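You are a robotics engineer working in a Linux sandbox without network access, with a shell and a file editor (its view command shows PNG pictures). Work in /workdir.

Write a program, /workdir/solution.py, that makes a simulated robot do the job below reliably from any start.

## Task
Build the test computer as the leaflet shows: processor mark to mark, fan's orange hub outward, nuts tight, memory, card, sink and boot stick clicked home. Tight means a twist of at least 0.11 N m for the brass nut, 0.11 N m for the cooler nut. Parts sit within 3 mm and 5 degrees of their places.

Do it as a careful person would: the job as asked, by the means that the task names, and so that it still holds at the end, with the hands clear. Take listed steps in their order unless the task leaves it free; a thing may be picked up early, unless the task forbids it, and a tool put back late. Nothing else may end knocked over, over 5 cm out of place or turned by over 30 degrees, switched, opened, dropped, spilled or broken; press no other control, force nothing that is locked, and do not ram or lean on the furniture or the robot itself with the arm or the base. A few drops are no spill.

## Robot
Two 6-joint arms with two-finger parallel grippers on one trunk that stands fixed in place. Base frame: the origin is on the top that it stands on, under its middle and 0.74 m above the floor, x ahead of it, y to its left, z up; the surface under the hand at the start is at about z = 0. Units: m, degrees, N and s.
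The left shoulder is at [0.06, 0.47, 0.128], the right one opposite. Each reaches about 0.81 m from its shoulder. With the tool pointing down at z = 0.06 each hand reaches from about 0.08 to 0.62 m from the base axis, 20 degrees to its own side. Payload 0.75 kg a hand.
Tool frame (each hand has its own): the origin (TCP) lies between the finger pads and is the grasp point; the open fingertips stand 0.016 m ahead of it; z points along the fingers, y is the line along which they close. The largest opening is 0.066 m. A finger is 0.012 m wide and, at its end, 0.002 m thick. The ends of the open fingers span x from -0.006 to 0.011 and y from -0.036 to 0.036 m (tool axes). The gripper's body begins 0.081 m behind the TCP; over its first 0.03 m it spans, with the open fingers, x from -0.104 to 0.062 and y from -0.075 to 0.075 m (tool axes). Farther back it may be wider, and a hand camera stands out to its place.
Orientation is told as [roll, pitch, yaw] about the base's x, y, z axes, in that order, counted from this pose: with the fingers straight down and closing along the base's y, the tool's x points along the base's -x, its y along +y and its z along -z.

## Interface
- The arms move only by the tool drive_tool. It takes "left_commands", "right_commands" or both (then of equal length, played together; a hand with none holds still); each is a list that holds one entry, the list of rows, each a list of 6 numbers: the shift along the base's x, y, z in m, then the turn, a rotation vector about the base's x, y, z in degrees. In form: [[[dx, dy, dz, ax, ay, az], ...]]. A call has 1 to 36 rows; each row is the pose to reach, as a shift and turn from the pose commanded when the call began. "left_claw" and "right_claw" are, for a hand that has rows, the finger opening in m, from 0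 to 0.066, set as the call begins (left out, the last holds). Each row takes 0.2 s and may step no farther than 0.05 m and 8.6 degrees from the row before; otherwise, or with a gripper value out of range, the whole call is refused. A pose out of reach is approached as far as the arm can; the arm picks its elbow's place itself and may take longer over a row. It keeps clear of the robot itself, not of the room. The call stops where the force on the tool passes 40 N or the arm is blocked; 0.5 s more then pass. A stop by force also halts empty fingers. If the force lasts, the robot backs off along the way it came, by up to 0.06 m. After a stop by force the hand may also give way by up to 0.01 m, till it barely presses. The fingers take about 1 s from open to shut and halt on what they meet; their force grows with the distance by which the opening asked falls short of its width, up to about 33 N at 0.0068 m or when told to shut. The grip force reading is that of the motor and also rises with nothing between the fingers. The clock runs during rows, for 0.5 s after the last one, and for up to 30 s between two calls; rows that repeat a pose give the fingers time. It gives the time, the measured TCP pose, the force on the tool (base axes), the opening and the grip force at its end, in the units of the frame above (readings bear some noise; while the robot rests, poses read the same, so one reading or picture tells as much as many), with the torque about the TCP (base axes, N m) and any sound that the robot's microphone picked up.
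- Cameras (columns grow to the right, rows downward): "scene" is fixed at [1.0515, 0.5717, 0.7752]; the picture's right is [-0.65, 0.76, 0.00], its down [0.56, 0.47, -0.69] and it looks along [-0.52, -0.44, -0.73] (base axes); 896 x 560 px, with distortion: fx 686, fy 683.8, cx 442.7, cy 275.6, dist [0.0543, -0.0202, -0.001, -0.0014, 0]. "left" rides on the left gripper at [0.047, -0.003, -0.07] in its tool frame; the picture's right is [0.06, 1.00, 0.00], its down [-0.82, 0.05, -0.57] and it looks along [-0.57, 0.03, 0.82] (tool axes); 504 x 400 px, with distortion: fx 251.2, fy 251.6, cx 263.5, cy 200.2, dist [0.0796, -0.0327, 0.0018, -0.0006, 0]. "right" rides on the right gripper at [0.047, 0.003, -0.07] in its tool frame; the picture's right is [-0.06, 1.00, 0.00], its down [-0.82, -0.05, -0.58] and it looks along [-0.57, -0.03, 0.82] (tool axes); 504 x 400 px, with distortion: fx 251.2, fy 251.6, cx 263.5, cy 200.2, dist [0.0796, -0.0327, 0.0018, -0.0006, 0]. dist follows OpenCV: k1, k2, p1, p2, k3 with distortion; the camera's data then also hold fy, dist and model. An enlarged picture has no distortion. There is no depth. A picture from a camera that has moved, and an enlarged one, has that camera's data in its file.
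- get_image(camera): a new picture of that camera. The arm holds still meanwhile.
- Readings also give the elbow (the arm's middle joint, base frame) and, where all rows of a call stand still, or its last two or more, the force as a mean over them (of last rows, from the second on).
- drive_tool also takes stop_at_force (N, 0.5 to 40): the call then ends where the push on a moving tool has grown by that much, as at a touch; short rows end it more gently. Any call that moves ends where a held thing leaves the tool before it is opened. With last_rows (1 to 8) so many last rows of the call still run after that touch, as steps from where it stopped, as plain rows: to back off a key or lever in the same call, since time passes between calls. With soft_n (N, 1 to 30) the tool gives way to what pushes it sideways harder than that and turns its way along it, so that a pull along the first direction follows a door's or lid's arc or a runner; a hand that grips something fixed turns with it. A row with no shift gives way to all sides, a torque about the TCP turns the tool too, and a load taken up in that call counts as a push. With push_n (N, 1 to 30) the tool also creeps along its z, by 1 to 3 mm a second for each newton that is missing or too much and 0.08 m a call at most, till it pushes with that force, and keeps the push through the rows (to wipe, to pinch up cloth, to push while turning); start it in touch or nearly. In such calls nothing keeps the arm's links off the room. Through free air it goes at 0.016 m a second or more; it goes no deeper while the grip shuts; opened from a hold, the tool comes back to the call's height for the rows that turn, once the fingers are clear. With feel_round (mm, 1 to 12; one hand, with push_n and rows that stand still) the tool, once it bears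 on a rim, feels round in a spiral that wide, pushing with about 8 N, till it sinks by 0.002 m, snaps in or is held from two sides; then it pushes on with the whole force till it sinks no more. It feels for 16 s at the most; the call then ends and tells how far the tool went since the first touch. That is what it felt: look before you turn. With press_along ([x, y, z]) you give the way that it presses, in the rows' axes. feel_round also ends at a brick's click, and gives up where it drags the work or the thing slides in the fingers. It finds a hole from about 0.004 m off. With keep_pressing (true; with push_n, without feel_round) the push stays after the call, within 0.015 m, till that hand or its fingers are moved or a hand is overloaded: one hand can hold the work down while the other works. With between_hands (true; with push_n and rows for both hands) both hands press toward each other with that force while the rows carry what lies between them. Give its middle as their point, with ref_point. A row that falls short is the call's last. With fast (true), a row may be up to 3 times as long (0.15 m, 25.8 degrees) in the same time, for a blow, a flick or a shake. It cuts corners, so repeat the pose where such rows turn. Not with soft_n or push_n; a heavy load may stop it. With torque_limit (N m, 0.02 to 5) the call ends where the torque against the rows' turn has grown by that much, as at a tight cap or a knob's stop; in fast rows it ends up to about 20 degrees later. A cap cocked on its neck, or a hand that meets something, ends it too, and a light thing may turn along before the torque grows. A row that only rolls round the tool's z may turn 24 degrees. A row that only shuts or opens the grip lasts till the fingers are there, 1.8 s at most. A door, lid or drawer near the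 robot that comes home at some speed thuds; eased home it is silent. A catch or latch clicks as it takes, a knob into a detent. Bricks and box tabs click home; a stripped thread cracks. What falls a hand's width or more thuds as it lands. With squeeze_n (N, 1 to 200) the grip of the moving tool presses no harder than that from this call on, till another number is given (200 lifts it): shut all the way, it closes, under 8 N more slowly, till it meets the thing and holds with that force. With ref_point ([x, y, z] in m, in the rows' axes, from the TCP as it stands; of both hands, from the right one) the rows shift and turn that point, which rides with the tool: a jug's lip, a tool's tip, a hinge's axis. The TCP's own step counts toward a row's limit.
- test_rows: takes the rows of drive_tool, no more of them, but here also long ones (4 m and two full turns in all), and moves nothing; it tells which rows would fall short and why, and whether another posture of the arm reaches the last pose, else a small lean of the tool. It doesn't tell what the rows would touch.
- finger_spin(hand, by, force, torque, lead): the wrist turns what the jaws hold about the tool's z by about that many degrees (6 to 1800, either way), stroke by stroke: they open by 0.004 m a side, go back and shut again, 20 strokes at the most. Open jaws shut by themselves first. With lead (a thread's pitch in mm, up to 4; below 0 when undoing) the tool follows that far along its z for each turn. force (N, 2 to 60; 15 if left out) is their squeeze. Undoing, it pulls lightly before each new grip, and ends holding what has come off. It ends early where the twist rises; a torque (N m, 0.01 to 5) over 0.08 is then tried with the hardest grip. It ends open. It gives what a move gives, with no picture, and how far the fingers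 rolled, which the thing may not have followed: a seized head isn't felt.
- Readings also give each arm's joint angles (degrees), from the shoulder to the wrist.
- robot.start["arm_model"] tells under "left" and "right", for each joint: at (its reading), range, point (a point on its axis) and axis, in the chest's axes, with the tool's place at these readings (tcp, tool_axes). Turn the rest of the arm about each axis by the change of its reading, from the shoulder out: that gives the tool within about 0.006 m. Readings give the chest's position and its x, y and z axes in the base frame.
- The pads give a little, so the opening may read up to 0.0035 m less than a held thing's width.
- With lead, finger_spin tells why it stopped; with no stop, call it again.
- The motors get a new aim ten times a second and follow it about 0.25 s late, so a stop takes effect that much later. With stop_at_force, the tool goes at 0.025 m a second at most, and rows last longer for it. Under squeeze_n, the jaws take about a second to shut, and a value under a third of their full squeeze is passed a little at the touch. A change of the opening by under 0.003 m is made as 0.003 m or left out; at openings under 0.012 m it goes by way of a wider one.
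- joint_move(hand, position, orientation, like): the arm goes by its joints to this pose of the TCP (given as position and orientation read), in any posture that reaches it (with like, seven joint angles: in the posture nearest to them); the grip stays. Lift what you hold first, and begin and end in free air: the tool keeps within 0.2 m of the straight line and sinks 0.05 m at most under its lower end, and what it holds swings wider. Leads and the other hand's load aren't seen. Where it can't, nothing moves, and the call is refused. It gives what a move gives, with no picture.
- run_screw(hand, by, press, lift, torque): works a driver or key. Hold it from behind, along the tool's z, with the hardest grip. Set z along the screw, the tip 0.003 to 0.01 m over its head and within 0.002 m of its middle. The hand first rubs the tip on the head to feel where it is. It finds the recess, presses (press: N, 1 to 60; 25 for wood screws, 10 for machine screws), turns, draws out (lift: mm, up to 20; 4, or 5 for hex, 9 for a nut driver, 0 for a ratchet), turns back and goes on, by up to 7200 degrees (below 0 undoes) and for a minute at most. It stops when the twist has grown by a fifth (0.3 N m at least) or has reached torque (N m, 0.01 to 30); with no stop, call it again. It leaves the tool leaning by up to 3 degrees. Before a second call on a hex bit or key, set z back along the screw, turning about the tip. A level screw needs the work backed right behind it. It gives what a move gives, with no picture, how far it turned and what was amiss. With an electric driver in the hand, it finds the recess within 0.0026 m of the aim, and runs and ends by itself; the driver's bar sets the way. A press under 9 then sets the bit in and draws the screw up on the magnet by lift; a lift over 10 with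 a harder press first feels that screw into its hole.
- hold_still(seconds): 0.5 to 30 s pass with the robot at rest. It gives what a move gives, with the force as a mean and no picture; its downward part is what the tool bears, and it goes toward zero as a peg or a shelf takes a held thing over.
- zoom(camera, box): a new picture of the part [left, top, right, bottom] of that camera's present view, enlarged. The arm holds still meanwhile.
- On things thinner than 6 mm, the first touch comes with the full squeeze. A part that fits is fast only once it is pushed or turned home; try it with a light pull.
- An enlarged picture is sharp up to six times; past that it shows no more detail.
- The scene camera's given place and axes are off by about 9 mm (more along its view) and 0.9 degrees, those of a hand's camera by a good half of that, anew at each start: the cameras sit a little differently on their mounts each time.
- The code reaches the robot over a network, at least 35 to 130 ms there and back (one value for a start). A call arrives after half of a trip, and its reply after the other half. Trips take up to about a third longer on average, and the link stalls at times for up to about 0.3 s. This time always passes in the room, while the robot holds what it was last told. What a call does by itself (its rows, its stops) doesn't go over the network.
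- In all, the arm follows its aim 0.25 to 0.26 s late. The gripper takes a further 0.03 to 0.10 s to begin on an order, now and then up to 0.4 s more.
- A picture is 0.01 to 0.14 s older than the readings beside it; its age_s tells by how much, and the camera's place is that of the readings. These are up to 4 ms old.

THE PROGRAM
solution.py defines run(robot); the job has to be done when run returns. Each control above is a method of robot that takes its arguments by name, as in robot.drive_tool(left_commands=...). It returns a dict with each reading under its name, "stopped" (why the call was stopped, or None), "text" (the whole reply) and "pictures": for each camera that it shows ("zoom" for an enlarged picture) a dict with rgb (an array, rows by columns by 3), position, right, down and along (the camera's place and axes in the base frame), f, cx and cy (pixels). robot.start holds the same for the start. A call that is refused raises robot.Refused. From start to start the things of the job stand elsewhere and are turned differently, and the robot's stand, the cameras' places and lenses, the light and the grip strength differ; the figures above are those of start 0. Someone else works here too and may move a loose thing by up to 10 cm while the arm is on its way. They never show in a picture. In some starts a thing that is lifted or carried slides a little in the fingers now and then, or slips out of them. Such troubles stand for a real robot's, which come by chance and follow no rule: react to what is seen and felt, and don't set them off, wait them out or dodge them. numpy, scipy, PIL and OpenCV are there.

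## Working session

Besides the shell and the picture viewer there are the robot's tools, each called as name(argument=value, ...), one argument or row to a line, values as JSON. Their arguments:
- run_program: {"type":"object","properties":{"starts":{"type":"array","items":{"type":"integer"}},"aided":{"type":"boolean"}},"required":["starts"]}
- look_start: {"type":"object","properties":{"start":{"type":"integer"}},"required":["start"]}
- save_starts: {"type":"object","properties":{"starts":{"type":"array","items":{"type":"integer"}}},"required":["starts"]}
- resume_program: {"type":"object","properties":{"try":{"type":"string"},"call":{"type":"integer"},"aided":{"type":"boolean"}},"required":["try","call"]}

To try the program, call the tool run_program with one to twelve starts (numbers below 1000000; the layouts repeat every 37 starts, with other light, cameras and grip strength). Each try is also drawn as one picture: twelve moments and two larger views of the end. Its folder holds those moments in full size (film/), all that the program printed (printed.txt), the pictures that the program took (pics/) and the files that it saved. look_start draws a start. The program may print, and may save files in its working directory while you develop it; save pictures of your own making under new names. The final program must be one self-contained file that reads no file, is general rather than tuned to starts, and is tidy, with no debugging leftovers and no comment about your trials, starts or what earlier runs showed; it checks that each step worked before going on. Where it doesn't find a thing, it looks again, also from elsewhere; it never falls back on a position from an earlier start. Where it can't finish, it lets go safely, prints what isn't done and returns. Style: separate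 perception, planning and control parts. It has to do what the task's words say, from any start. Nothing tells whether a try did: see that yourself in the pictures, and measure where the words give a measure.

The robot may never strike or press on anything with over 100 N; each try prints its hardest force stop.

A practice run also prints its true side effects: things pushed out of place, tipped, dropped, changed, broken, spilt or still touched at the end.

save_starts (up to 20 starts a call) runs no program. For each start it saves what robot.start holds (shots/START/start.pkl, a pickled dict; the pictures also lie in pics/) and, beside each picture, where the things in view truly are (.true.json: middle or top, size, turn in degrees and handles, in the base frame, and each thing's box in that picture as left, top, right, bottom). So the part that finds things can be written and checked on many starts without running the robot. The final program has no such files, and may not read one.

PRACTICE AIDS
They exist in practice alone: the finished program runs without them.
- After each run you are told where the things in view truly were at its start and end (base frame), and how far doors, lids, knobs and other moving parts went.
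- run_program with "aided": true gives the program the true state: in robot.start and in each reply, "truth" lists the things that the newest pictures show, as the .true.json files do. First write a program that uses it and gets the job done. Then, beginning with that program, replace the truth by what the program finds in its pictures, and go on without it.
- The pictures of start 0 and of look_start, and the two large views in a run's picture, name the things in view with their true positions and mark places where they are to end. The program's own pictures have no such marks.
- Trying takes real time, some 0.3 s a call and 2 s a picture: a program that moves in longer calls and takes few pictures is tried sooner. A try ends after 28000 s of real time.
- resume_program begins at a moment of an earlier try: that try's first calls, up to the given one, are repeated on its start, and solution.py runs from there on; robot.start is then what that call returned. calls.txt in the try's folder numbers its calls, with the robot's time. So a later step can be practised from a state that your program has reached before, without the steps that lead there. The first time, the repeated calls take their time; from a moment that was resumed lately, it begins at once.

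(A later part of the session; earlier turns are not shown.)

```bash
cd /workdir; cat src/g_planning.py
```

```text
# ======================================================================================
# Planning: which hand takes a part how, and by which way the arm goes
# ======================================================================================

USABLE_STRETCH = 0.597
TAKING, LEAVING = 3 * MM, 2.5 * MM
BOARD_SPOTS = ((-54, 25, 0), (-54, -5, 0), (-54, 55, 0), (-54, 80, 0), (60, 12, 0), (-10, -66, 0), (-15, 60, 0))
PEDESTALS = ((5, 101.8, 31), (-12, 101.8, 31), (22, 101.8, 31))
PLATE_SPOTS = ((-25, 125, 12), (-70, 135, 12), (-20, 105, 12))


class Trouble(Exception):
    """A step didn't work out."""


def posture_cost(arm, tools):
    """How awkward tool poses are for an arm; infinite where it can't take them."""
    joints, stretch = arm.joints_for(tools)
    cost = 0.09 / np.maximum(FULL_STRETCH + 0.005 - stretch, 0.001) + 0.5 * (joints[..., 3] / (90 * DEG)) ** 2
    cost += (np.maximum(38 * DEG - joints[..., 4], 0) / (12 * DEG)) ** 2 + 0.3 * (joints[..., 5] / (150 * DEG)) ** 4
    return np.where((stretch < USABLE_STRETCH) & ((joints > JOINT_LOW) & (joints < JOINT_HIGH)).all(axis=-1), cost, np.inf)


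def lean_cost(tools):
    """Hands and cameras that look straight down work best."""
    sight = 0.82 * tools[..., 2, 2] - 0.57 * tools[..., 2, 0]
    lean, slant = (np.arccos(np.clip(-cosine, -1, 1)) for cosine in (tools[..., 2, 2], sight))
    return (lean / (30 * DEG)) ** 2 + 0.5 * (slant / (60 * DEG)) ** 2


def closeness_cost(bodies, obstacles, least, ample):
    free = gap(skin(bodies), obstacles, ample)
    if free < least - min(least, 2 * MM) - 0.2 * MM:
        return np.inf
    return 2 * ((ample - free) / (ample - least)) ** 2 + 2 * max(least - free, 0) / MM


def hand_cost(tool, opening, obstacles):
    """How cramped a hand is among obstacles; infinite where it touches one."""
    bodies = hand_bodies(tool, opening)
    cost = closeness_cost(bodies[2:], obstacles, 2 * MM, 12 * MM)
    return cost if cost == np.inf else cost + 0.5 * closeness_cost(bodies[:2], obstacles, 0.3 * MM, 2.5 * MM)


@dataclass
class Stance:
    """An arm with a grasp on a part that stands at a place."""
    arm: Arm
    grasp: np.ndarray
    width: float
    place: np.ndarray
    cost: float

    @property
    def tool(self):
        return self.place @ self.grasp


def pivot_cost(kind, places, tools):
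    """How hard a part's weight tries to swing it about the line between the pads."""
    lever = places[..., :3, :3] @ kind.middle + places[..., :3, 3] - tools[..., :3, :3] @ PAD - tools[..., :3, 3]
    return (kind.weight * (np.cross(lever, Z) * tools[..., :3, 1]).sum(axis=-1) / 0.03) ** 2


class Access:
    """What each of some grasps costs one arm, at the best of some places of the part and through moves from there."""

    def __init__(self, arm, kind, grasps, places, moves, obstacles, margin):
        self.arm, self.kind, self.grasps, self.places = arm, kind, grasps, np.array(places)
        self.obstacles, self.margin, self.known = obstacles, margin, {}
        self.tools = np.array([[move(place) @ grasps.tools for move in moves] for place in places])
        self.rough = posture_cost(arm, self.tools).max(axis=1) + lean_cost(self.tools[:, 0])
        self.rough += pivot_cost(kind, self.places[:, None], self.tools[:, 0]) + grasps.costs / 2

    @property
    def least(self):
        return self.rough.min(axis=0)

    def only(self, place):
        result = copy(self)
        result.places, result.tools, result.rough = (each[[place]] for each in (self.places, self.tools, self.rough))
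        return result

    def crowding(self, place, index):
        tools = self.tools[place, :, index]
        key = fingerprint(tools[0])
            opening = opened(self.grasps.widths[index], self.margin)
            cost = 0.0 if self.grasps.free(index, self.kind.shape) else np.inf
            for tool in tools:
                cost = cost if cost == np.inf else max(cost, hand_cost(tool, opening, self.obstacles))
            if cost < np.inf:
                links = self.arm.links_at(self.arm.joints_for(tools[0])[0])
                cost += closeness_cost(list(zip(LINKS, links)), self.obstacles[1:], 10 * MM, 30 * MM)
            self.known[key] = cost

    def stance(self, index):
        best, cost = 0, np.inf
        for place in np.argsort(self.rough[:, index]):
            if self.rough[place, index] >= cost:
                break
            total = self.rough[place, index] + self.crowding(place, index)
            if total < cost:
                best, cost = place, total
        return Stance(self.arm, self.grasps.tools[index], self.grasps.widths[index], self.places[best], cost)


@dataclass
class Route:
    """A part's way to its seat: stances for taking and leaving it in turn. Hands may meet in the air."""
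    stances: list
    extra: float = 0.0
    in_air: bool = False

    @property
    def cost(self):
        return sum(stance.cost for stance in self.stances) + self.extra


NO_ROUTE = Route([], 60.0)


def cheaper(*routes):
    return min(routes, key=lambda route: route.cost)


def direct_route(take, leave, best):
    """One grasp that serves at both ends, if that beats the best route so far."""
    first = take.least
    bounds = first + leave.least
    for index in np.argsort(bounds):
        if bounds[index] >= best.cost * (0.92 if best.stances else 1):
            break
        end = leave.stance(index)
        if end.cost + first[index] < best.cost:
            best = cheaper(best, Route([take.stance(index), end]))
    return best


def set_down_route(take, drop, lift, leave, best, extra=3.0):
    """The part is set down at one of the places that drop and lift share, and taken anew."""
    second = (lift.rough + leave.least).min(axis=1)
    bounds = (take.least + drop.rough).min(axis=1) + second + extra
    for place in np.argsort(bounds)[:30]:
        if bounds[place] >= 0.85 * best.cost:
            break
        there = direct_route(take, drop.only(place), Route([], best.cost - second[place] - extra))
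        if there.stances:
            onward = direct_route(lift.only(place), leave, Route([], best.cost - there.cost - extra))
            if onward.stances:
                best = Route(there.stances + onward.stances, extra)
    return best


def backed(tool, distance):
    return tool @ shift(-Z * distance)


def clash_cost(shape, giving, taking):
    """How close two hands come to each other as one takes a part over and the other draws back."""
    cost = 0.0
    for backs in ((0, 0), (0, 0.018), (0.018, 0), (0, 0.04), (0.04, 0)):
        first, second = (hand_bodies(backed(stance.grasp, back), opened(stance.width, margin))
                         for stance, back, margin in zip((giving, taking), backs, (LEAVING, TAKING)))
        if gap(skin(first + second, 2), [(shape, at())], MM) < MM:
            return np.inf
        cost = max(cost, closeness_cost(first[2:], second, 7 * MM, 20 * MM) + closeness_cost(first[:2], second, 3 * MM, 10 * MM))
        if cost == np.inf:
            break
    return cost


def meeting(world, kind, giving, taking, obstacles):
    """Stances of the two hands at the best place in the air for passing a part."""
    across = unit(giving.grasp[:3, 2] - taking.grasp[:3, 2])
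    middle = (giving.grasp[:3, 3] + taking.grasp[:3, 3]) / 2
    ahead = -Y * giving.arm.side
    lined = Rotation.align_vectors([ahead], [across])[0].as_matrix()
    turns = [rot(Z * yaw * DEG) @ rot(X * tip * DEG) @ rot(ahead * roll * DEG) @ lined
             for yaw, tip, roll in product((-20, 0, 20), (-25, 0, 25), range(0, 360, 20))]
    spots = list(product((0.34, 0.42), (-0.08, 0, 0.08), (0.23, 0.29)))
    places = world.stand.pose @ np.array([shift(spot) @ pose(turn) @ shift(-middle) for spot in spots for turn in turns])
    costs = np.zeros((2, len(places)))
    for cost, stance in zip(costs, (giving, taking)):
        tools = places @ stance.grasp
        cost += np.maximum(posture_cost(stance.arm, tools), posture_cost(stance.arm, backed(tools, 0.05)))
        cost += 0.05 * lean_cost(tools) + pivot_cost(kind, places, tools)
    for index in np.argsort(costs.sum(axis=0))[:25]:
        if costs[:, index].sum() == np.inf:
            break
        pair = [Stance(stance.arm, stance.grasp, stance.width, places[index], cost)
                for stance, cost in zip((giving, taking), costs[:, index])]
        left, right = (stance.arm.bodies(stance.arm.joints_for(stance.tool)[0]) for stance in pair)
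        moving = skin(left + right + [(kind.shape, places[index])], 3)
        if min(gap(moving, obstacles, 0.03), gap(skin(left[-2:], 2), right, 0.03), gap(skin(right[-2:], 2), left, 0.03)) >= 0.03:
            return pair
    return None


def air_route(world, take, leave, best, extra=3.0):
    """The part passes from one hand to the other in the air."""
    def apart(point):
        ends = [access.grasps.tools[:, :3] @ np.r_[point, 1] for access in (take, leave)]
        return np.linalg.norm(ends[0][:, None] - ends[1][None], axis=2)

    palms = apart(-0.1 * Z)
    extras = np.where((palms > 0.1) & (apart(PAD) > 0.009), extra + (np.maximum(0.16 - palms, 0) / 0.03) ** 2, np.inf)
    bounds = take.least[:, None] + leave.least[None] + extras + 3
    giving, taking, effort = cache(take.stance), cache(leave.stance), 0
    for first, second in zip(*np.unravel_index(np.argsort(bounds, axis=None)[:20000], bounds.shape)):
        if bounds[first, second] >= best.cost - 0.5 or effort > (400 if best.stances else 1500):
            break
        route = Route([giving(first), taking(second)], extras[first, second], True)
        if route.cost + 3 < best.cost - 0.5:
            route.extra += clash_cost(take.kind.shape, *route.stances)
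            effort += 1
        if route.cost + 3 < best.cost - 0.5:
            pair = meeting(world, take.kind, *route.stances, leave.obstacles)
            effort += 15
            if pair:
                route.stances[1:1] = pair
                best = cheaper(best, route)
    return best


def parking_places(world, part, obstacles):
    """Free places on the board and on the frame's plate where a part may stand for a while."""
    bases = [world.frame.pose @ at(*spot) for spot in PLATE_SPOTS]
    if world.board.parent is world.frame:
        flat = part.shape.high[2] < 0.02
        bases += [world.board.pose @ at(*spot) for spot in BOARD_SPOTS + (PEDESTALS if flat else ())]
    if world.cooler.parent is world.board and part.kind.size < 0.015:
        bases.append(world.cooler.pose @ at(z=106.1))
    places = [base @ at(yaw=yaw) for base in bases for yaw in np.arange(0, 360 / len(part.kind.alike), 15)]
    points = part.shape.skin[::len(part.shape.skin) // 500 + 1]
    return [place for place in places if gap(carry(place, points) + 2.5 * MM * Z, obstacles, 2.4 * MM) >= 2.4 * MM]


def plan_route(world, part, seat):
    """The easiest way to bring a part from where it lies, or from the hand that has it, to its seat."""
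    kind, obstacles, holder = part.kind, world.bodies(world.family(part)), world.holder(part)
    places = [seat.pose @ turn for turn in kind.alike]
    moves = [raised(kind.let_go * MM), raised((kind.mouth + 10) * MM)]
    lifting = [raised(0), raised(0.03)]
    leaves = {arm: Access(arm, kind, kind.grasps, places, moves, obstacles, LEAVING) for arm in world.arms.values()}
    if holder:
        held = Grasps(inverse(part.local)[None], np.array([holder.opening + MM]), np.zeros(1), {0: True})
        takes = {holder: Access(holder, kind, held, [part.pose], lifting[:1], [], 0)}
        takes[holder].rough[:] = 0
        best = direct_route(takes[holder], Access(holder, kind, held, places, moves, obstacles, LEAVING), NO_ROUTE)
    else:
        takes = {arm: Access(arm, kind, kind.grasps, [part.pose], lifting, obstacles, TAKING) for arm in leaves}
        best = NO_ROUTE
        for arm, take in takes.items():
            best = direct_route(take, leaves[arm], best)
    pairs = sorted(product(takes.values(), leaves.values()), key=lambda pair: pair[0].least.min() + pair[1].least.min())
    parking = cache(lambda: parking_places(world, part, obstacles) if kind.stands else [])
    for take, leave in pairs:
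        if take.least.min() + leave.least.min() + 7 < best.cost and parking():
            drop = Access(take.arm, kind, take.grasps, parking(), lifting[:1], obstacles, LEAVING)
            lift = Access(leave.arm, kind, leave.grasps, parking(), lifting[:1], obstacles, TAKING)
            best = set_down_route(take, drop, lift, leave, best)
        if take.arm is not leave.arm and take.least.min() + leave.least.min() + 9 < best.cost:
            best = air_route(world, take, leave, best, 6.0 if kind.stands else 3.0)
    if not best.stances:
        raise Trouble(f"no way to bring the {part.name} to its place")
    return best


def plan_stroke(world, nut, seat):
    """The best long clockwise stroke about a seated nut: the stance where it starts, and its angle."""
    step, count = 7.5, 48
    every, obstacles = nut.kind.grasps, world.bodies([nut])
    chosen = every.tools[:, 1, 1] > 0.999
    grasps = Grasps(every.tools[chosen], every.widths[chosen], every.costs[chosen])
    places = [seat.pose @ at(yaw=-step * index) for index in range(count)]
    runs = (np.arange(count)[:, None] + np.arange(25)) % count

    def best_run(costs, jumps):
        worst = np.maximum.accumulate(np.maximum(costs[runs[:, 1:]], costs[:, None]) + jumps[runs[:, :-1]], axis=1)
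        scores = worst + 330 / (step * np.arange(1, 25))
        first, length = np.unravel_index(scores.argmin(), scores.shape)
        return scores.min(), first, step * (length + 1) * DEG

    options = []
    for arm in world.arms.values():
        access = Access(arm, nut.kind, grasps, places, [raised(0)], obstacles, LEAVING)
        joints = arm.joints_for(access.tools[:, 0])[0]
        jumps = np.where(np.abs(np.roll(joints, -1, axis=0) - joints).max(axis=2) > 25 * DEG, np.inf, 0)
        options += [(best_run(access.rough[:, index], jumps[:, index])[0], access, index, jumps[:, index])
                    for index in range(len(grasps.tools))]
    best, angle = Stance(None, None, 0, None, np.inf), 0
    for bound, access, index, jumps in sorted(options, key=lambda option: option[0]):
        if bound >= best.cost:
            break
        costs = [cost + access.crowding(place, index) if cost < best.cost else np.inf
                 for place, cost in enumerate(access.rough[:, index])]
        score, first, length = best_run(np.array(costs), jumps)
        if score < best.cost:
            best, angle = Stance(access.arm, grasps.tools[index], grasps.widths[index], places[first], score), length
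    if best.arm is None:
        raise Trouble(f"no room to turn the {nut.name}")
    return best, angle


def best_stance(world, kind, grasps, place, moves, obstacles, margin):
    best = Stance(None, None, 0, None, np.inf)
    for arm in world.arms.values():
        access = Access(arm, kind, grasps, [place], moves, obstacles, margin)
        bounds = access.least
        for index in np.argsort(bounds):
            if bounds[index] >= best.cost:
                break
            best = min(best, access.stance(index), key=lambda stance: stance.cost)
    if best.arm is None:
        raise Trouble("no room for the hand")
    return best


def hand_axes(leans):
    """Orientations of a hand that closes along a level line."""
    return [rot(Z * yaw * DEG) @ rot(Y * lean * DEG) @ DOWN for yaw, lean in product(range(0, 360, 15), leans)]


def plan_press(world, part):
    """The stance in which the tips of the shut fingers touch the top of a seated part."""
    crown = np.r_[np.array(part.kind.crown) * MM, 0]
    crown[2] = part.shape.top_near(crown[:2])
    tools = [pose(axes, crown - (TIP @ axes.T)[(TIP @ axes[2]).argmin()]) for axes in hand_axes(np.arange(-45, 46, 10))]
    grasps = Grasps(np.array(tools), np.zeros(len(tools)), np.zeros(len(tools)), dict.fromkeys(range(len(tools)), True))
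    return best_stance(world, replace(part.kind, weight=0), grasps, part.pose, [raised(-2 * MM), raised(0.02)],
                       world.bodies([part]), 0)


def plan_drag(world):
    """How to pull the frame a little nearer to the middle between the arms: a stance and the move, or None."""
    x, y = carry(inverse(world.stand.pose), world.frame.pose[:3, 3])[:2]
    wanted = np.array([np.clip(0.41 - x, -0.033, 0), np.clip(-0.01 - y, -0.017, 0.017), 0])
    if wanted[0] > -0.02:
        return None
    standoff = max(np.array(STANDOFFS) * MM, key=lambda spot: unit(spot - [0.005, 0.01]) @ wanted[:2])
    tools = [pose(axes, np.r_[standoff, 0.0205] - axes @ PAD) for axes in hand_axes(np.arange(-30, 31, 10))]
    grasps = Grasps(np.array(tools), np.full(len(tools), 8.5 * MM), np.zeros(len(tools)),
                    dict.fromkeys(range(len(tools)), True))
    moves = [raised(0), lambda place: shift(wanted) @ place]
    obstacles = world.bodies([world.frame]) + [(Shape(world.frame.shape.solids[1:3]), world.frame.pose)]
    return best_stance(world, replace(BRASS_NUT, weight=0), grasps, world.frame.pose, moves, obstacles, 2 * TAKING), wanted


def plan_aside(world, part):
    """A free place on the table for a held part, the way up that it is now, that its hand can reach."""
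    arm, obstacles = world.holder(part), world.bodies(world.family(part))
    held = Grasps(inverse(part.local)[None], np.array([arm.opening]), np.zeros(1), {0: True})
    axes = max(part.kind.attitudes, key=lambda axes: axes[2] @ part.pose[2, :3])
    height = -(part.shape.corners @ axes[2]).min()
    places = [at(x, y * arm.side, yaw=yaw) @ pose(axes, Z * height)
              for x, y, yaw in product((-240, -160, -80, 0, 80), (300, 380, 510), range(0, 360, 30))]
    places = [place for place in places if gap(carry(place, part.shape.skin[::4]) + 5 * MM * Z, obstacles, 4 * MM) >= 4 * MM]
    stance = Access(arm, part.kind, held, places, [raised(0), raised(0.02)], obstacles, LEAVING).stance(0) if places else None
    if stance is None or stance.cost == np.inf:
        raise Trouble(f"no place to put the {part.name} down")
    return stance.place


def raised(height):
    return lambda place: shift(Z * height) @ place


def line(arm, start, end, step=15 * MM):
    """Joint angles along a straight line of the tool, without its start."""
    move, turn = difference(start, end)
    count = int(max(np.linalg.norm(move) / step, np.linalg.norm(turn) / (5 * DEG))) + 1
    tools = np.array([between(start, end, (index + 1) / count) for index in range(count)])
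    return list(np.clip(arm.joints_for(tools)[0], JOINT_LOW - 4 * DEG, JOINT_HIGH + 4 * DEG))


def stride(start, end):
    """A length for the way between two sets of joint angles, in which turns of the tool count too."""
    move, turn = difference(posture(start).tool, posture(end).tool)
    return max(np.linalg.norm(move), 0.32 * np.linalg.norm(turn), 0.2 * np.abs(end - start).max())


def paced(waypoints, longest, shortest):
    """Points along a path in joint space, closer together near its ends, with their distance from the nearer end."""
    fine = [waypoints[0]]
    for start, end in zip(waypoints, waypoints[1:]):
        count = int(np.abs(end - start).max() / (8 * DEG)) + 1
        fine += [start + (end - start) * (index + 1) / count for index in range(count)]
    marks = np.cumsum([0] + [stride(start, end) + 1e-9 for start, end in zip(fine, fine[1:])])
    spots = [0.0]
    while spots[-1] < marks[-1]:
        spots.append(spots[-1] + min(longest, shortest + 0.6 * spots[-1], shortest + 0.4 * (marks[-1] - spots[-1])))
    spots = np.array(spots[1:]) * marks[-1] / spots[-1]
    return np.array([np.interp(spots, marks, column) for column in np.transpose(fine)]).T, np.minimum(spots, marks[-1] - spots)


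class Router:
    """Finds a way for one arm and its load past the things and the other arm."""
    MARGIN = 14 * MM

    def __init__(self, world, arm, opening):
        load = world.family(arm.tool)
        self.arm = arm
        self.obstacles = world.bodies(load) + world.other(arm).bodies()
        carried = [(thing.shape, inverse(arm.tool.pose) @ thing.pose) for thing in load]
        self.points = np.concatenate([skin(hand_bodies(at(), opening), 3)] + [
            carry(place, shape.skin[::len(shape.skin) // 700 + 1]) for shape, place in carried])

    def room(self, joints):
        *links, tool = self.arm.links_at(joints)
        return min(gap(carry(tool, self.points), self.obstacles, self.MARGIN),
                   gap(skin(zip(LINKS, links), 4), self.obstacles[1:], self.MARGIN))

    def shortfall(self, waypoints, least, enough):
        """By how much the path comes too close to something; near its ends it may be as close as they are."""
        worst = 0.0
        for joints, distance in zip(*paced(waypoints, 22 * MM, 8 * MM)):
            worst = max(worst, min(self.MARGIN - MM, least - 1.5 * MM + 0.08 * distance) - self.room(joints))
            if worst > enough:
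                break
        return worst

    def ways(self, start, end):
        arm = self.arm
        first, last = arm.links_at(start)[2], arm.links_at(end)[2]
        yield [start, end]
        for height in (0.09, 0.14, 0.19, 0.25, 0.32, 0.39):
            up, over = (shift(Z * max(height - tool[2, 3], 0)) @ tool for tool in (first, last))
            rise, fall = line(arm, first, up, 0.03), line(arm, over, last, 0.03)[:-1] + [end]
            top = line(arm, over, over)
            yield [start] + rise + top + fall
            if height > 0.2:
                middle = np.r_[(start[0] + end[0]) / 2, arm.joints_for(rest_pose(arm, 0.45, height))[0][1:]]
                yield [start] + rise + [middle] + top + fall

    def way(self, start, end):
        """The first of some ever higher ways that is free, or else the least cramped, and its shortfall."""
        least = min(self.room(start), self.room(end))
        best, worst = None, np.inf
        for waypoints in self.ways(start, end):
            shortfall = self.shortfall(waypoints, least, worst if worst < np.inf else 0.02)
            if shortfall < worst:
                best, worst = waypoints, shortfall
            if worst == 0:
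                break
        return best, worst


def rest_pose(arm, reach=0.22, height=0.27):
    """The hand in front of its shoulder, out of the other's way and out of the scene camera's sight lines."""
    return arm.shoulder.pose @ pose(rot(Y * -12 * DEG) @ DOWN, [reach, 0.03 * arm.side, height - SHOULDER[2]])


def lookout(world, arm, point, distance, bearing=None):
    """A tool pose from which the arm's camera sees a point past the fingers, if need be from a given side; or None."""
    sight = unit(arm.camera.local[:3, :3] @ [0, -0.33, 1])
    tools, costs = [], []
    for heading, slant, roll in product(np.arange(-180, 180, 30), (0, 20, 40), np.arange(-180, 180, 30)):
        along = rot(Z * heading * DEG) @ rot(Y * -slant * DEG) @ -Z
        turn = np.cross(sight, along)
        axes = rot(along * roll * DEG) @ rot(unit(turn) * np.arccos(sight @ along))
        tools.append(pose(axes, point - distance * along - axes @ arm.camera.local[:3, 3]))
        costs.append((slant / 40) ** 2 if bearing is None else 12 * np.sum((along - bearing) ** 2))
    tools = np.array(tools)
    costs = np.array(costs) + posture_cost(arm, tools) + 0.3 * lean_cost(tools)
    costs += np.abs(arm.joints_for(tools)[0] - arm.joints).max(axis=1) / (120 * DEG)
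    router = Router(world, arm, WIDEST)
    for index in np.argsort(costs)[:40]:
        if costs[index] < np.inf and router.room(arm.joints_for(tools[index])[0]) >= router.MARGIN:
            return tools[index]
    return None
```

```bash
cd /workdir; cat src/j_job.py; cat src/e_estimate.py
```

```text
# ======================================================================================
# The job, step by step as the leaflet shows it
# ======================================================================================

ATTEMPTS = 6


@dataclass(eq=False)
class Step:
    """A seat and the parts of which any one may go into it."""
    title: str
    parts: list
    seat: Seat


def leaflet_steps(world):
    frame, board = world.frame, world.board
    return ([Step("main board", [board], Seat(frame, at(0, -42, 25.6)))]
            + [Step("brass nut on the board", world.brass_nuts, Seat(frame, at(*spot, 25.6))) for spot in BOARD_STUDS]
            + [Step("coin cell", [world.coin], Seat(board, at(83, -5, 1.7))),
               Step("chipset sink", [world.sink], Seat(board, at(79, 45, 1.5))),
               Step("processor", [world.processor], Seat(board, at(20, 0, 2.75))),
               Step("contact frame", [world.contact_frame], Seat(board, at(20, 0, 0))),
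               Step("tower cooler", [world.cooler], Seat(board, at(20, 0, 7.4)))]
            + [Step("cooler nut", world.cooler_nuts, Seat(board, at(*spot, 18.4))) for spot in COOLER_STUDS]
            + [Step("fan", [world.fan], Seat(world.cooler, at(0, -33, 27)))]
            + [Step("memory stick", [stick], Seat(board, at(*MEMORY_SLOTS[slot], 2.7))) for stick, slot in zip(world.memory, (2, 0))]
            + [Step("video card", [world.card], Seat(board, at(-80, 20, 2.8))),
               Step("brass nut on the post", world.brass_nuts, Seat(frame, at(*POST, 139.6))),
               Step("boot stick", [world.boot_stick], Seat(board, at(83, -45.5, 3.7)))]
            + [Step("slim drive", [drive], Seat(frame, at(*bay, 16.3))) for drive, bay in zip(world.drives, BAYS)])


class Job:
    def __init__(self, robot):
        self.robot, self.world = robot, World(robot.start)
        self.eyes = Eyes(robot, self.world)
        self.skills = Skills(robot, self.world, self.eyes)
        self.steps = leaflet_steps(self.world)
        self.estimate = self.world.estimate
        self.seated, self.done, self.oriented = {}, [], set()

    def calibrate(self):
        """Find the trays from the scene camera, then learn each arm's errors from its own camera's views of them."""
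        world, eyes, skills = self.world, self.eyes, self.skills
        pictures = self.robot.start["pictures"]
        views = (eyes.view("scene") if attempt else View(pictures["scene"], world.scene) for attempt in range(4))
        if not any(eyes.measure(view, world.table, eyes.fixtures(), effort=4 + 6 * attempt) for attempt, view in enumerate(views)):
            raise Trouble("the trays aren't seen")
        for arm in world.arms.values():
            eyes.measure_fingers(View(pictures[arm.name], arm.camera), arm, 2)
        for arm in world.arms.values():
            skills.rest(arm)
        for corners in BENCH_HALVES[:2]:
            eyes.measure(eyes.view("scene", corners), world.table, eyes.fixtures())
        for part in world.parts:
            if part.kind.size > 0.05:
                part.known = eyes.inspect("scene", part, None, World.RESTING, least=0.52)[1]
        for arm in world.arms.values():
            for x, y, distance in ((0.05, 0.33, 0.3), (0.08, 0.2, 0.24)):
                point = np.array([x, y * arm.side, 0])
                if skills.look_at(point, distance, arms=[arm]):
                    view = eyes.view(arm.name)
                    eyes.measure_fingers(view, arm)
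                    eyes.measure(view, world.table, eyes.fixtures(), effort=3)
                    eyes.spot(arm.name, view, world.unknown, point, 0.25)

    def survey(self):
        """Find the parts that aren't in their holders, and pull the frame within easy reach."""
        world, skills = self.world, self.skills
        self.calibrate()
        for part in world.unknown:
            try:
                part.known or skills.search(part, [2.0])
            except Missing as missing:
                print(missing)
        note("SURVEY", [(part.name, dd(at(), part.pose)) for part in world.parts if part.moved or not part.known])
        drag = plan_drag(world)
        if drag:
            skills.drag_frame(*drag)

    def lose(self, part):
        """Forget where a part is, but for a hint at where to look first."""
        self.estimate.attach(part, self.world.table, part.pose, ASTRAY)
        self.seated.pop(part, None)
        self.oriented.discard(part)
        part.known = False

    def choose(self, step):
        """Of the parts that fit a seat, the one that is easiest to bring there."""
        def cost(part):
            try:
                return plan_route(self.world, part, step.seat).cost if part.known else 1000
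            except Trouble:
                return 500

        spare = [part for part in step.parts if part not in self.seated]
        return spare[0] if len(spare) == 1 else min(spare, key=cost)

    def bring(self, part, seat):
        """Carry a part to its seat, by way of the other hand or of a place to stand if need be. Tells the last stance."""
        world, skills = self.world, self.skills
        for _ in range(8):
            route = plan_route(world, part, seat)
            note("ROUTE", part.name, [(s.arm.name[0], round(s.cost), round(np.degrees(np.arccos(-s.tool[2, 2])))) for s in route.stances], route.in_air)
            first, second, last = route.stances[0], route.stances[1], route.stances[-1]
            if not world.holder(part):
                skills.take(part, first)
                if skills.has_slid(part, first):
                    continue
            if route.in_air:
                skills.pass_over(part, second, route.stances[2])
                if not skills.has_slid(part, last):
                    return last
            elif last is second:
                return last
            else:
                skills.set_down(part, second)
        raise Trouble(f"the {part.name} doesn't get nearer to its place")

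    def place(self, part, seat):
        """Put a part into its seat and click it home if it is of that kind."""
        world, skills, kind = self.world, self.skills, part.kind
        if len(kind.twins) > 1 and part not in self.oriented:
            skills.orient(part)
            self.oriented.add(part)
        stance = self.bring(part, seat)
        seat = Seat(seat.base, inverse(seat.base.pose) @ stance.place)
        clicked = skills.set_in(part, seat, stance)
        sits = clicked or skills.review(stance.arm, part, seat, kind.snug * MM)
        if not clicked and not kind.screws and (sits == kind.clicks) and np.linalg.norm(skills.offset(part, seat)) < (kind.snug + 4) * MM:
            stance = plan_press(world, part)
            clicked = skills.press(part, stance, 48 if sits else 8)
            sits = clicked or skills.review(stance.arm, part, seat, kind.snug * MM)
        if not sits or kind.clicks and not clicked:
            raise Trouble(f"the {part.name} isn't home")
        if clicked:
            self.estimate.attach(part, seat.base, seat.local, SEATED)
        self.seated[part] = seat

    def tighten(self, nut):
        """Turn a nut until it is felt to be tight and seen to be down."""
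        seat = self.seated[nut]
        for attempt in range(3):
            stance, angle = plan_stroke(self.world, nut, seat)
            note("STROKE", stance.arm.name, angle / DEG, np.degrees(np.arccos(-stance.tool[2, 2])))
            tight = self.skills.screw(nut, seat, stance, angle)
            if self.skills.review(stance.arm, nut, seat, 0) and (tight or attempt):
                return
            if np.linalg.norm(self.skills.offset(nut, seat)[:2]) > 3 * MM:
                raise Missing(f"the {nut.name} isn't on its stud")
        raise Trouble(f"the {nut.name} doesn't come tight")

    def carry_out(self, step):
        """Do one step, and try again from how things then stand whenever it goes wrong."""
        part, fallen = self.choose(step), False
        for attempt in range(ATTEMPTS):
            try:
                if not part.known:
                    self.skills.search(part, [0.17, 2.0], fallen or attempt > 1)
                if part not in self.seated:
                    self.place(part, step.seat)
                if part.kind.screws:
                    self.tighten(part)
                self.done.append(step)
                return
            except Trouble as trouble:
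                print(f"{step.title}: {trouble}")
                note("TROUBLE", repr(trouble))
                fallen = fallen or isinstance(trouble, Dropped) or part.parent is not self.world.table
                self.skills.withdraw()
                if isinstance(trouble, (Dropped, Missing)) and not self.skills.holds(part):
                    self.lose(part)
        raise Trouble(f"giving up on the {step.title}")

    def finish(self):
        """Put down what is still held, take the hands away and tell what isn't done."""
        for arm in self.world.arms.values():
            try:
                for part in self.world.family(arm.tool):
                    self.skills.put_aside(part)
                self.skills.rest(arm)
            except Trouble as trouble:
                print(trouble)
        left = [step.title for step in self.steps if step not in self.done]
        print("Not done: " + ", ".join(left) if left else "The test computer is built.")

    def run(self):
        try:
            self.survey()
            for step in self.steps:
                self.carry_out(step)
        except Trouble as trouble:
            print(trouble)
        finally:
            self.finish()


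def run(robot):
    Job(robot).run()
# ======================================================================================
# Perception: one joint estimate of where the arms, the cameras and the things truly are
# ======================================================================================


class Node:
    """A pose relative to a parent. Its error is a shift and a turn in its own axes."""

    def __init__(self, parent, local):
        self.parent, self.local, self.errors = parent, local, None

    @property
    def pose(self):
        return self.local if self.parent is None else self.parent.pose @ self.local

    def lineage(self):
        return [self] + (self.parent.lineage() if self.parent else [])

    def effect(self, centre):
        """The shift at centre and the turn that each of its six errors causes."""
        place = self.pose
        axes = place[:3, :3]
        return np.block([[axes, np.cross(axes.T, centre - place[:3, 3]).T], [np.zeros((3, 3)), axes]])

    def correct(self, step):
        self.local = self.local @ pose(rot(step[3:]), step[:3])


class Linkage(Node):
    """An arm from the shoulder to the tool. Its errors are the offsets of the joints' readings."""

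    def __init__(self, parent):
        super().__init__(parent, at())
        self.joints, self.offsets = np.zeros(6), np.zeros(6)

    def effect(self, centre):
        base = self.parent.pose
        return np.kron(np.eye(2), base[:3, :3]) @ self.posture.jacobian(carry(inverse(base), centre))

    def correct(self, step):
        self.offsets = self.offsets + step
        self.place(self.joints)

    def place(self, joints):
        self.joints, self.posture = joints, posture(joints + self.offsets)
        self.local = self.posture.tool


class Thing(Node):
    def __init__(self, name, shape, parent, local, kind=None):
        super().__init__(parent, local)
        self.name, self.shape, self.kind = name, shape, kind
        self.known, self.moved, self.haunts = True, False, [local]

    @property
    def body(self):
        return self.shape, self.pose

    @property
    def middle(self):
        return carry(self.pose, (self.shape.low + self.shape.high) / 2)


class Estimate:
    """A Kalman filter over the errors of a tree of nodes."""

    def __init__(self):
        self.nodes, self.covariance = [], np.zeros((0, 0))

    def add(self, node, doubt):
        node.errors = slice(len(self.covariance), len(self.covariance) + 6)
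        self.nodes.append(node)
        self.covariance = np.pad(self.covariance, (0, 6))
        self.loosen(node, doubt)
        return node

    def loosen(self, node, doubt):
        self.covariance[node.errors, node.errors] += doubt

    def fade(self, node, share):
        self.covariance[node.errors] *= share
        self.covariance[:, node.errors] *= share

    def attach(self, node, parent, local, doubt):
        node.parent, node.local = parent, local
        self.fade(node, 0)
        self.loosen(node, doubt)

    def rows(self, node, reference, centre):
        rows = np.zeros((6, len(self.covariance)))
        for sign, end in ((1, node), (-1, reference)):
            for link in end.lineage():
                rows[:, link.errors] += sign * link.effect(centre)
        return rows

    def doubt(self, node, reference, centre):
        """The covariance of one node's pose as seen from another."""
        rows = self.rows(node, reference, centre)
        return rows @ self.covariance @ rows.T + spread(0.02, 0.01)

    def update(self, node, reference, found):
        """Take in a fit of node that was made, under the present doubt, in pictures from reference."""
        rows = self.rows(node, reference, found.centre)
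        cross = self.covariance @ rows.T
        prior = rows @ cross + spread(0.02, 0.01)
        information = np.linalg.solve(np.eye(6) + found.information @ spread(0.1, 0.06), found.information)
        errors = cross @ np.linalg.solve(prior, found.step)
        self.covariance -= cross @ np.linalg.solve(np.eye(6) + information @ prior, information) @ cross.T
        self.covariance = (self.covariance + self.covariance.T) / 2
        for each in self.nodes:
            each.correct(errors[each.errors])


def restated(doubt, axes, centre=np.zeros(3)):
    """A covariance about centre and along axes, both given in a node's frame, as one of the node's errors."""
    change = np.block([[axes, np.cross(axes.T, -centre).T], [np.zeros((3, 3)), axes]])
    return change @ doubt @ change.T


class Arm:
    """What is believed about one arm, its hand and its camera."""
    WOBBLE = spread(0.7, 0.15)

    def __init__(self, name, estimate, stand, start):
        self.name, self.estimate, self.side = name, estimate, SIDES[name]
        self.nominal = shift(SHOULDER * [1, self.side, 1])
        self.shoulder = estimate.add(Node(stand, self.nominal), spread((3, 3, 1.5), (0.2, 0.2, 0.1)))
        self.linkage = estimate.add(Linkage(self.shoulder), np.diag(np.radians([1.2, 0.5, 0.6, 3, 1.3, 2.7]) ** 2))
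        self.tool = estimate.add(Node(self.linkage, at()), self.WOBBLE)
        mount = inverse(read_tool(start, name)) @ camera_pose(start["pictures"][name])
        self.camera = estimate.add(Node(self.tool, mount), spread((4, 4, 6.5), 0.4))
        self.opening = WIDEST
        self.read(start)

    @property
    def joints(self):
        return self.linkage.joints

    def read(self, reply):
        """Take in new readings. What the joint offsets don't explain changes as the arm moves."""
        joints = read_joints(reply, self.name)
        travel = np.linalg.norm(joints - self.joints)
        if travel > 0.01 * DEG:
            share = np.exp(-travel / (40 * DEG))
            self.estimate.fade(self.tool, share)
            self.estimate.loosen(self.tool, (1 - share ** 2) * self.WOBBLE + spread(0.1, 0.03))
            self.tool.local = between(at(), self.tool.local, share)
        self.linkage.place(joints)
        self.opening = reply[self.name + "_opening"]

    def joints_for(self, tools):
        """The joint readings at which the tool truly has these poses, and the arm's stretch there."""
        joints, stretch = solve(inverse(self.shoulder.pose) @ tools @ inverse(self.tool.local))
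        return joints - self.linkage.offsets, stretch

    def links_at(self, joints):
        base = self.shoulder.pose
        upper, fore, tool = posture(joints + self.linkage.offsets).links
        return base @ upper, base @ fore, base @ tool @ self.tool.local

    def bodies(self, joints=None):
        *links, tool = self.links_at(self.joints if joints is None else joints)
        return hand_bodies(tool, self.opening) + list(zip(LINKS, links))


class World:
    """The arms, the scene camera and the kit. The trays' place on the table is the frame of reference."""
    RESTING = spread((0.5, 0.5, 0.15), (0.4, 0.4, 0.7))

    def __init__(self, start):
        self.estimate = estimate = Estimate()
        self.table = estimate.add(Thing("trays", trays(), None, at()), spread(0, 0))
        self.stand = estimate.add(Node(self.table, at(-470)), spread((70, 70, 3), (0.2, 0.2, 2)))
        self.scene = estimate.add(Node(self.stand, camera_pose(start["pictures"]["scene"])), spread(9, 0.7))
        self.arms = {name: Arm(name, estimate, self.stand, start) for name in SIDES}
        self.things = [self.table]
        self.leaflet = self._add("leaflet", leaflet(), at())
        self.frame = self._add("frame", frame(), at(), doubt=spread((1, 1, 0.1), (0.05, 0.05, 0.4)))
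        self.board = self._part("main board", BOARD, at(67, -320, 19.6))
        self.brass_nuts = [self._part("brass nut", BRASS_NUT) for _ in range(3)]
        self.cooler_nuts = [self._part("cooler nut", COOLER_NUT) for _ in range(2)]
        self.coin = self._part("coin cell", COIN, at(147, 412, 4))
        self.sink = self._part("chipset sink", SINK)
        self.processor = self._part("processor", PROCESSOR, at(83, 235, 12))
        self.contact_frame = self._part("contact frame", CONTACT_FRAME, at(7, 240, 12))
        self.cooler = self._part("tower cooler", COOLER, at(-90, 375, 4))
        self.fan = self._part("fan", FAN, at(-90, 235, 4))
        self.memory = [self._part("memory stick", MEMORY, at(45, y, 4) @ pose(rot(X * -1.85 * DEG))) for y in (380, 418)]
        self.card = self._part("video card", CARD, at(-113, -340, 4))
        self.boot_stick = self._part("boot stick", BOOT_STICK, at(90, 348, 4))
        self.drives = [self._part("slim drive", DRIVE, at(10, y, 4)) for y in (300, 340)]

    def _add(self, name, shape, place, kind=None, doubt=RESTING):
        self.things.append(self.estimate.add(Thing(name, shape, self.table, place, kind), doubt))
        return self.things[-1]

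    def _part(self, name, kind, holder=None):
        """A part that is first looked for in its holder on a tray, if it has one."""
        part = self._add(name, kind.shape, at(60, 320) if holder is None else holder, kind)
        part.known = holder is not None
        return part

    @property
    def parts(self):
        return [thing for thing in self.things if thing.kind]

    @property
    def unknown(self):
        return sorted((part for part in self.parts if not part.known), key=lambda part: -part.kind.size)

    def other(self, arm):
        return next(each for each in self.arms.values() if each is not arm)

    def holder(self, part):
        return next((arm for arm in self.arms.values() if part.parent is arm.tool), None)

    def family(self, root):
        """A node's things: itself and all that rides on it."""
        return [thing for thing in self.things if thing.known and root in thing.lineage()]

    def bodies(self, without=()):
        return [thing.body for thing in self.things if thing.known and thing not in without]


@dataclass(eq=False)
class Seat:
    """Where a part is to end, relative to the thing that takes it."""
    base: Thing
    local: np.ndarray

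    @property
    def pose(self):
        return self.base.pose @ self.local
```

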